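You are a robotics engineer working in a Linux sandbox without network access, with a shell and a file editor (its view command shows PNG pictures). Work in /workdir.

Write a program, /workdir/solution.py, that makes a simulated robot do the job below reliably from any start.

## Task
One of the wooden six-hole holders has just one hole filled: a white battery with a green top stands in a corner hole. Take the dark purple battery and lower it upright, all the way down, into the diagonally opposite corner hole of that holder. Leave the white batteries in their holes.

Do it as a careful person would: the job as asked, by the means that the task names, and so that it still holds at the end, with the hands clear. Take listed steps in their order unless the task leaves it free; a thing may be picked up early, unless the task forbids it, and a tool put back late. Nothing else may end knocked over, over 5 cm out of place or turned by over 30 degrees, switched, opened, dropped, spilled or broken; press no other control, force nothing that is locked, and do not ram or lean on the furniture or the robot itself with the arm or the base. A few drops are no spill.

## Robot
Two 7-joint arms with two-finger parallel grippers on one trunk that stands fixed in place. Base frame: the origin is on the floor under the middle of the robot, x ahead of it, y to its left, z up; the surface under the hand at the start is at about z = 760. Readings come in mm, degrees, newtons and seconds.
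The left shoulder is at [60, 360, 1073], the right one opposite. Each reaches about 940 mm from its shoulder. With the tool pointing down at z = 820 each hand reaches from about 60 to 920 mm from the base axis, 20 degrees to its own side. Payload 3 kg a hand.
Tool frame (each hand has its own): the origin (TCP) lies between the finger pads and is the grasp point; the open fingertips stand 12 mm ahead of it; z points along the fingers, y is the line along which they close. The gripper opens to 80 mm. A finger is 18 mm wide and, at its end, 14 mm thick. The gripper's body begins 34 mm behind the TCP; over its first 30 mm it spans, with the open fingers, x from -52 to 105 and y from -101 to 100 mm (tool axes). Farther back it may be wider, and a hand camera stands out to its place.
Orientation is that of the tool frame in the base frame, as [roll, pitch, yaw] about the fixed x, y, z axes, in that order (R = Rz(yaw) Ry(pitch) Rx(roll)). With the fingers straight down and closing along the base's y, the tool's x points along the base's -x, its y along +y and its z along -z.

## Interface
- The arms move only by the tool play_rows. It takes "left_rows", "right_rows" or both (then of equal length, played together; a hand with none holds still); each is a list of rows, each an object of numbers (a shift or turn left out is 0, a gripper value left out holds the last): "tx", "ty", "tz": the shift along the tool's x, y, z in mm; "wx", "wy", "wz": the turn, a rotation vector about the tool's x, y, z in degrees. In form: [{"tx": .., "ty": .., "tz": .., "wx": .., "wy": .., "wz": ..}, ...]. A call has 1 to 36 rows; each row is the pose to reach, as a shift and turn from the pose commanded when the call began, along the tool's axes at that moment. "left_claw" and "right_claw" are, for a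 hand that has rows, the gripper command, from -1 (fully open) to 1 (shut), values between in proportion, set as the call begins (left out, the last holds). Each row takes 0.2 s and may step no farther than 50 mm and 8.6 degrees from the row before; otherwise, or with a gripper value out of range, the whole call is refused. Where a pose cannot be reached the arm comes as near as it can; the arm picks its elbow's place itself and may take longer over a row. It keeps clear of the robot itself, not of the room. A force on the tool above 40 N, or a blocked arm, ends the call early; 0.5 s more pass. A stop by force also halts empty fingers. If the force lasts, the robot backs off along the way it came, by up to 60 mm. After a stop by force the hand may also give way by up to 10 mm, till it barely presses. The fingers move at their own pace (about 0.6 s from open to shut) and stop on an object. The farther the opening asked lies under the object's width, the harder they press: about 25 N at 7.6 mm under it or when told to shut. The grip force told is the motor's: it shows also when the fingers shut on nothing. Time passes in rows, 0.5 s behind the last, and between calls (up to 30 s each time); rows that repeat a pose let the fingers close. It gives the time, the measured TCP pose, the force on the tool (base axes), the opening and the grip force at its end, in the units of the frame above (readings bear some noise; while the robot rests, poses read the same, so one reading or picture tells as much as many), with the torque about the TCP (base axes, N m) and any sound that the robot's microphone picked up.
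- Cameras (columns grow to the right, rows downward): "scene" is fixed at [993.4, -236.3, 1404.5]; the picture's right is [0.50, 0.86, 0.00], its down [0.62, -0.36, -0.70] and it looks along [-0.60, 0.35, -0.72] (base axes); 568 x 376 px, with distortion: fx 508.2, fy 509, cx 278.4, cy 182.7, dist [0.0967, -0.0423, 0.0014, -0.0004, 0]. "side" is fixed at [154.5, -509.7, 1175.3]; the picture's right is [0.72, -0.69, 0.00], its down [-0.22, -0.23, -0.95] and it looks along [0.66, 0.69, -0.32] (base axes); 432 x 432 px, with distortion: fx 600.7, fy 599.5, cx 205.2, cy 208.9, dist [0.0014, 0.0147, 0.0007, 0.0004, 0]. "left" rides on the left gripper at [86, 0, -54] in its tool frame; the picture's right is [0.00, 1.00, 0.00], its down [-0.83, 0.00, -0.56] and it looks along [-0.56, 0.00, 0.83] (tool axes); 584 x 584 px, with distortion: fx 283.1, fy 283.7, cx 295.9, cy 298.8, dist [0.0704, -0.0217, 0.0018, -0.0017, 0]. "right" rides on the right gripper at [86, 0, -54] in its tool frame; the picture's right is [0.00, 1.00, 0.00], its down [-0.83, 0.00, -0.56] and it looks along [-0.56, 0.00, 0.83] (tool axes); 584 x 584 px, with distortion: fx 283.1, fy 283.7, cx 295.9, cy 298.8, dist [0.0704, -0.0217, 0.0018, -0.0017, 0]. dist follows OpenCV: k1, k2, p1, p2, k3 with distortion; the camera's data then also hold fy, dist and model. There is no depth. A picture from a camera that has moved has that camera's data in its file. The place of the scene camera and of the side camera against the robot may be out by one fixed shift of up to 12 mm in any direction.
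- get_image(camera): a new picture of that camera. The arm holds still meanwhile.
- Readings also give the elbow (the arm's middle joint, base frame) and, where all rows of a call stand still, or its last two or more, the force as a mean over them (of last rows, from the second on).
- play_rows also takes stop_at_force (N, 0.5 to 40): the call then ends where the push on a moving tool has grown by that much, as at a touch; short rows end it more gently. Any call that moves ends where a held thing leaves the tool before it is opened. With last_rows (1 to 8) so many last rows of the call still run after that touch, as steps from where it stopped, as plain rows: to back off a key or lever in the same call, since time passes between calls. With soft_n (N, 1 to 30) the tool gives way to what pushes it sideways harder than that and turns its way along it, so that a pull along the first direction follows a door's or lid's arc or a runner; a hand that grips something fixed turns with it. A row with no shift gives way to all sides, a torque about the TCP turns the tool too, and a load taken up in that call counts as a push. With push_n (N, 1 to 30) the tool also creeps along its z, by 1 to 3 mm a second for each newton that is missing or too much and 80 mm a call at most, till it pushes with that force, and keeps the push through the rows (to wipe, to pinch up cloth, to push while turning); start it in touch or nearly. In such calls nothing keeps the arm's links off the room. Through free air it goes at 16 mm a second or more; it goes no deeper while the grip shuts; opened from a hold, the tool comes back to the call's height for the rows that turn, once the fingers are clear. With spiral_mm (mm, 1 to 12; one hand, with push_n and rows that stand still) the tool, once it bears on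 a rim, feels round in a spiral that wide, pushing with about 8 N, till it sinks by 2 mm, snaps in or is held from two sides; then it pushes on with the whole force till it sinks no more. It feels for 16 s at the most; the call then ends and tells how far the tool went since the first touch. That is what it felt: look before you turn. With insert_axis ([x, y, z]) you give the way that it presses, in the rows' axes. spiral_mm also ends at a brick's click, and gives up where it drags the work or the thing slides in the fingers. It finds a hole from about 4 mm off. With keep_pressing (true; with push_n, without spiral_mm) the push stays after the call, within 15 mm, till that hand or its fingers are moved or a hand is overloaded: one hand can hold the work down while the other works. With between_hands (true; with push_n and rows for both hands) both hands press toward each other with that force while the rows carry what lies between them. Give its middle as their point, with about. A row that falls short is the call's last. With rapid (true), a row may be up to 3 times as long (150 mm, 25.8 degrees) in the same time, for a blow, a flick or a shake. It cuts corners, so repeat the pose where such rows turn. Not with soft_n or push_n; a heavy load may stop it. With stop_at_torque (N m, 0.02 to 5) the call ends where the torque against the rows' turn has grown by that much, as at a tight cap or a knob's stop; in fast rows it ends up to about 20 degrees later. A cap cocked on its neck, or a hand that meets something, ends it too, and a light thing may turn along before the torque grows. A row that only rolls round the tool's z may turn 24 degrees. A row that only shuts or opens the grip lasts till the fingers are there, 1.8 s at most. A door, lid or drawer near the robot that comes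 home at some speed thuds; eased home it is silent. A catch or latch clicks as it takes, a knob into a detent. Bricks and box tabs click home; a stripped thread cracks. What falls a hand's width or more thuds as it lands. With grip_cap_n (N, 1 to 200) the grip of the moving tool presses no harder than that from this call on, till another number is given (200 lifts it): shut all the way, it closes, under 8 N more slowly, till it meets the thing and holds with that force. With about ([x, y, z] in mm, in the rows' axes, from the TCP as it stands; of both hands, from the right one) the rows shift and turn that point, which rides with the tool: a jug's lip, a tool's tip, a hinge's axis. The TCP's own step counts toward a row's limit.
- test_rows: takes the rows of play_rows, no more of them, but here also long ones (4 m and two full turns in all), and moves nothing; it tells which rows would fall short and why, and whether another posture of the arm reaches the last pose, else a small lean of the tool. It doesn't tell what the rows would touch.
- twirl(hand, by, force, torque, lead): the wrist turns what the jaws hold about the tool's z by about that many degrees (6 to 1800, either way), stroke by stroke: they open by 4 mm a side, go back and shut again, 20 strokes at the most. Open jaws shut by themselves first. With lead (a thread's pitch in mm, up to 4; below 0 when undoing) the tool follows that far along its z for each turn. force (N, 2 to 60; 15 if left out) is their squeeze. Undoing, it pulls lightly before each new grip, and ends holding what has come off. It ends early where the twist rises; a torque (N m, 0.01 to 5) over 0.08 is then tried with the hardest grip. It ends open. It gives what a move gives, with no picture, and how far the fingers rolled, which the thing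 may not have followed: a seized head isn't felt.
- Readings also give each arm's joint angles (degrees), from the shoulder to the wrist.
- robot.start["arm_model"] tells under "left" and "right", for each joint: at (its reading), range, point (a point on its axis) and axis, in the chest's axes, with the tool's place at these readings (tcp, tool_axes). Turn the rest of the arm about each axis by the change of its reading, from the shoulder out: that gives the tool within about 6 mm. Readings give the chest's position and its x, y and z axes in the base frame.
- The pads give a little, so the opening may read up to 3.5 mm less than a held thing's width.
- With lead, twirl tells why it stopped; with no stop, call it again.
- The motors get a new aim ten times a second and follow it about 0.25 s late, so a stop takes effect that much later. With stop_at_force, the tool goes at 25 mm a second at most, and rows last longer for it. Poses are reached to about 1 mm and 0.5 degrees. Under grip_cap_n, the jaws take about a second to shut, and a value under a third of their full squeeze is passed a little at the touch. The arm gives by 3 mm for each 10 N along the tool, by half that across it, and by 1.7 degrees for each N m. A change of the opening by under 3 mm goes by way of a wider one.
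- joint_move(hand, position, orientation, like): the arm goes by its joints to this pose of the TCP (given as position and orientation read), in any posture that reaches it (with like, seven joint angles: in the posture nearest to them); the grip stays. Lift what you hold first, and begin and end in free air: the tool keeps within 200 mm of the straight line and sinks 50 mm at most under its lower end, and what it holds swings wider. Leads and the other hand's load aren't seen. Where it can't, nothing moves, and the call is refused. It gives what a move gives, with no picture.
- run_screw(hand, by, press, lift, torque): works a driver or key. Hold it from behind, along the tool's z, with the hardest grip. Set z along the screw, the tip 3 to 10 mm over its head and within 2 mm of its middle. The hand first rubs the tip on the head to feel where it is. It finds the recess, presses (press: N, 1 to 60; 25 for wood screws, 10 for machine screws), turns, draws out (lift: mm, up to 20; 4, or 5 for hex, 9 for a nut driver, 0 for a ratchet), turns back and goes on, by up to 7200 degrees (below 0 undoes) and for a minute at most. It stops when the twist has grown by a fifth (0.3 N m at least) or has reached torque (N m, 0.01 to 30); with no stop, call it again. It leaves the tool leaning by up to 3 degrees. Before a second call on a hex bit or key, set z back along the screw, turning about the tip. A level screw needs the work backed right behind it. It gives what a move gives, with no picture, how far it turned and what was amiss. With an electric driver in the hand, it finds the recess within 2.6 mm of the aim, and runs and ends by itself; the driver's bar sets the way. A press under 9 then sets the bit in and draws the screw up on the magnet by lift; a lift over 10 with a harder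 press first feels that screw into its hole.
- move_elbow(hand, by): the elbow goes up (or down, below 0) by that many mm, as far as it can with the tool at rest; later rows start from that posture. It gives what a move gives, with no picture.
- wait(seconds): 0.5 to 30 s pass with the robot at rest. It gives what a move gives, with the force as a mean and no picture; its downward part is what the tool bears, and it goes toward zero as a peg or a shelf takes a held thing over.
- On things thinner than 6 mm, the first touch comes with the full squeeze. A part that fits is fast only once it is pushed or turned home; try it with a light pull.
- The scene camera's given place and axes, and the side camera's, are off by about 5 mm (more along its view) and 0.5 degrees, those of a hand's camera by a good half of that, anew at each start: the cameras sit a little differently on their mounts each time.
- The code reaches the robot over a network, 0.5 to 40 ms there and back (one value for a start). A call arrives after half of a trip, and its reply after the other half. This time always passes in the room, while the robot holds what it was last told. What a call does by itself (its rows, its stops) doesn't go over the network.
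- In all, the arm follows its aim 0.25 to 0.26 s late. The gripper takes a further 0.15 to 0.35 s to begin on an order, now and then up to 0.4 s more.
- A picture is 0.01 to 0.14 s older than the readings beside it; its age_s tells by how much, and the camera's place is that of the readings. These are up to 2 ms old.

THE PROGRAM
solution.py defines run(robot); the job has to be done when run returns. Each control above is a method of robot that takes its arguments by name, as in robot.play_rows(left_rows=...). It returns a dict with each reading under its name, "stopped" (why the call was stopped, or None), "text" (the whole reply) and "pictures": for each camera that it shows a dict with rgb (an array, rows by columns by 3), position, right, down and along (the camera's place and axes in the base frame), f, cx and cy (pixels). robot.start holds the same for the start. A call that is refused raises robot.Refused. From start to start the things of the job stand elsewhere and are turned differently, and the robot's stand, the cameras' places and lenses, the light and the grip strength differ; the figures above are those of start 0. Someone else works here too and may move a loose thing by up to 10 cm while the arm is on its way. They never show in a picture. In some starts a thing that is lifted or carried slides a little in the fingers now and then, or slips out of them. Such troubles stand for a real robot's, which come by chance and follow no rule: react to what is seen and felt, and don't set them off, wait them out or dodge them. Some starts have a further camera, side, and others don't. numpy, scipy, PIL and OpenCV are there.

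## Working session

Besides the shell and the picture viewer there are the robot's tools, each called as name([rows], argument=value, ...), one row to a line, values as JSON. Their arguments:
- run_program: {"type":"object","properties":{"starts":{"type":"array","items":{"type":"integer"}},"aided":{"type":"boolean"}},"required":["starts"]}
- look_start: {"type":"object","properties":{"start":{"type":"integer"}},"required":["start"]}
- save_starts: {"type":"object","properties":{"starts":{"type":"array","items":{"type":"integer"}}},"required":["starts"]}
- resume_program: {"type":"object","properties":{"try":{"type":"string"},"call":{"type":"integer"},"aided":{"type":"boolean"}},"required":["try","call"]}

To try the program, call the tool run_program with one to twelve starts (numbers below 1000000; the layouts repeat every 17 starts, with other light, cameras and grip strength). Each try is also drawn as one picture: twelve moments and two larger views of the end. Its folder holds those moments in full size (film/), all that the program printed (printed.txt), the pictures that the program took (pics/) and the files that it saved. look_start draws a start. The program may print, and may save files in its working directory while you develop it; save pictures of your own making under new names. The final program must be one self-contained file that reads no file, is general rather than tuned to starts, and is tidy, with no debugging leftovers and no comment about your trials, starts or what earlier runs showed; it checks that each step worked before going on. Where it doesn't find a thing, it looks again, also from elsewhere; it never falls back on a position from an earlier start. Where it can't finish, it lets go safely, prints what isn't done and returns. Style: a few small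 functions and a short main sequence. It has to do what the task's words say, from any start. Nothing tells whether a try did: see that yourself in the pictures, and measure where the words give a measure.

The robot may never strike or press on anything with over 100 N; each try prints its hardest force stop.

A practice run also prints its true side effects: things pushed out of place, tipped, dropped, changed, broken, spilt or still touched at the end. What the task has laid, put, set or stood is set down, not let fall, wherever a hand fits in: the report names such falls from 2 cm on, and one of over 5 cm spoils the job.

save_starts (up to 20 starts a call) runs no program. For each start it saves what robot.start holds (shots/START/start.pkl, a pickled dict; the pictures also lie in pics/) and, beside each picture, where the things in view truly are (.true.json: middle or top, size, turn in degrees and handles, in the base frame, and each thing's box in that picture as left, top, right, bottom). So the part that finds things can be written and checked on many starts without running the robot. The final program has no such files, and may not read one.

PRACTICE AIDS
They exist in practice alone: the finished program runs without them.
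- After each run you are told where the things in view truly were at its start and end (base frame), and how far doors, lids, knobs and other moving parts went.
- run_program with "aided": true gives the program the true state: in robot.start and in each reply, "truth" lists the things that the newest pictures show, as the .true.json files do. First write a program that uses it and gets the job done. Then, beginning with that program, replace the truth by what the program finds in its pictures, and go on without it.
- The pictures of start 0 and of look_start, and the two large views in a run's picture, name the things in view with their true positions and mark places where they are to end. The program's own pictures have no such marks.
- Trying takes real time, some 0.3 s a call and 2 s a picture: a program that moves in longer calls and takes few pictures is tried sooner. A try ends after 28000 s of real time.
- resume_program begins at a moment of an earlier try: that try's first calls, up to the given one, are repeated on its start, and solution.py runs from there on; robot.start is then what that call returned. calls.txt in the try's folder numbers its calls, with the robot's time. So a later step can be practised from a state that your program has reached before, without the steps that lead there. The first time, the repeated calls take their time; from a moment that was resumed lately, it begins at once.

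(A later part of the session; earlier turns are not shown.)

View /workdir/v/final.png

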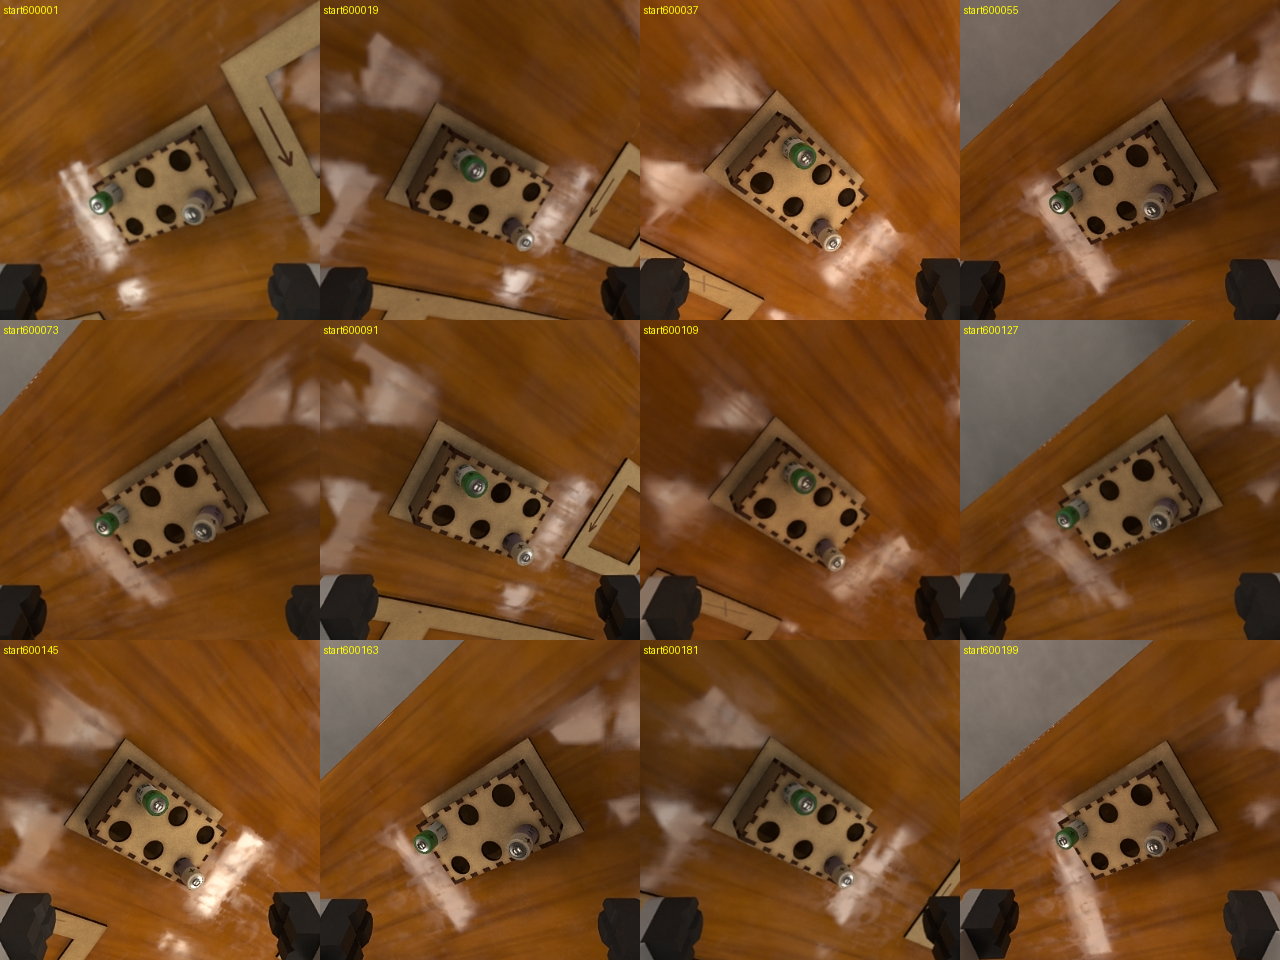

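```bash
cd /workdir && ls runs | tail -5; ls runs/*025* | head -20; for d in runs/*025*/*/; do echo $d; cat $d/printed.txt; done 2>/dev/null | head -80; grep -n '#' solution.py | head -60
```

```text
025_start600127
025_start600145
025_start600163
025_start600181
025_start600199
runs/025_start600001:
calls.txt
film
film.png
pics
printed.txt
solution.py

runs/025_start600019:
calls.txt
film
film.png
pics
printed.txt
solution.py

runs/025_start600037:
calls.txt
film
film.png
runs/025_start600001/film/
runs/025_start600001/pics/
runs/025_start600019/film/
runs/025_start600019/pics/
runs/025_start600037/film/
runs/025_start600037/pics/
runs/025_start600055/film/
runs/025_start600055/pics/
runs/025_start600073/film/
runs/025_start600073/pics/
runs/025_start600091/film/
runs/025_start600091/pics/
runs/025_start600109/film/
runs/025_start600109/pics/
runs/025_start600127/film/
runs/025_start600127/pics/
runs/025_start600145/film/
runs/025_start600145/pics/
runs/025_start600163/film/
runs/025_start600163/pics/
runs/025_start600181/film/
runs/025_start600181/pics/
runs/025_start600199/film/
runs/025_start600199/pics/
68:    centre: np.ndarray  # of the top face
70:    green: int  # index of the hole with the green-topped battery
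103:# ---------------------------------------------------------------- pictures
193:# ---------------------------------------------------------------- the holder
290:# ---------------------------------------------------------------- the battery
394:# ---------------------------------------------------------------- the arm
412:        self.failures = 0  # how often this arm could not see or reach the work
413:        self.held = None  # the battery in tool axes
414:        self.as_gripped = None  # the same at the moment of gripping, with the view then, also in tool axes
514:# ---------------------------------------------------------------- looking
593:# ---------------------------------------------------------------- handling
```

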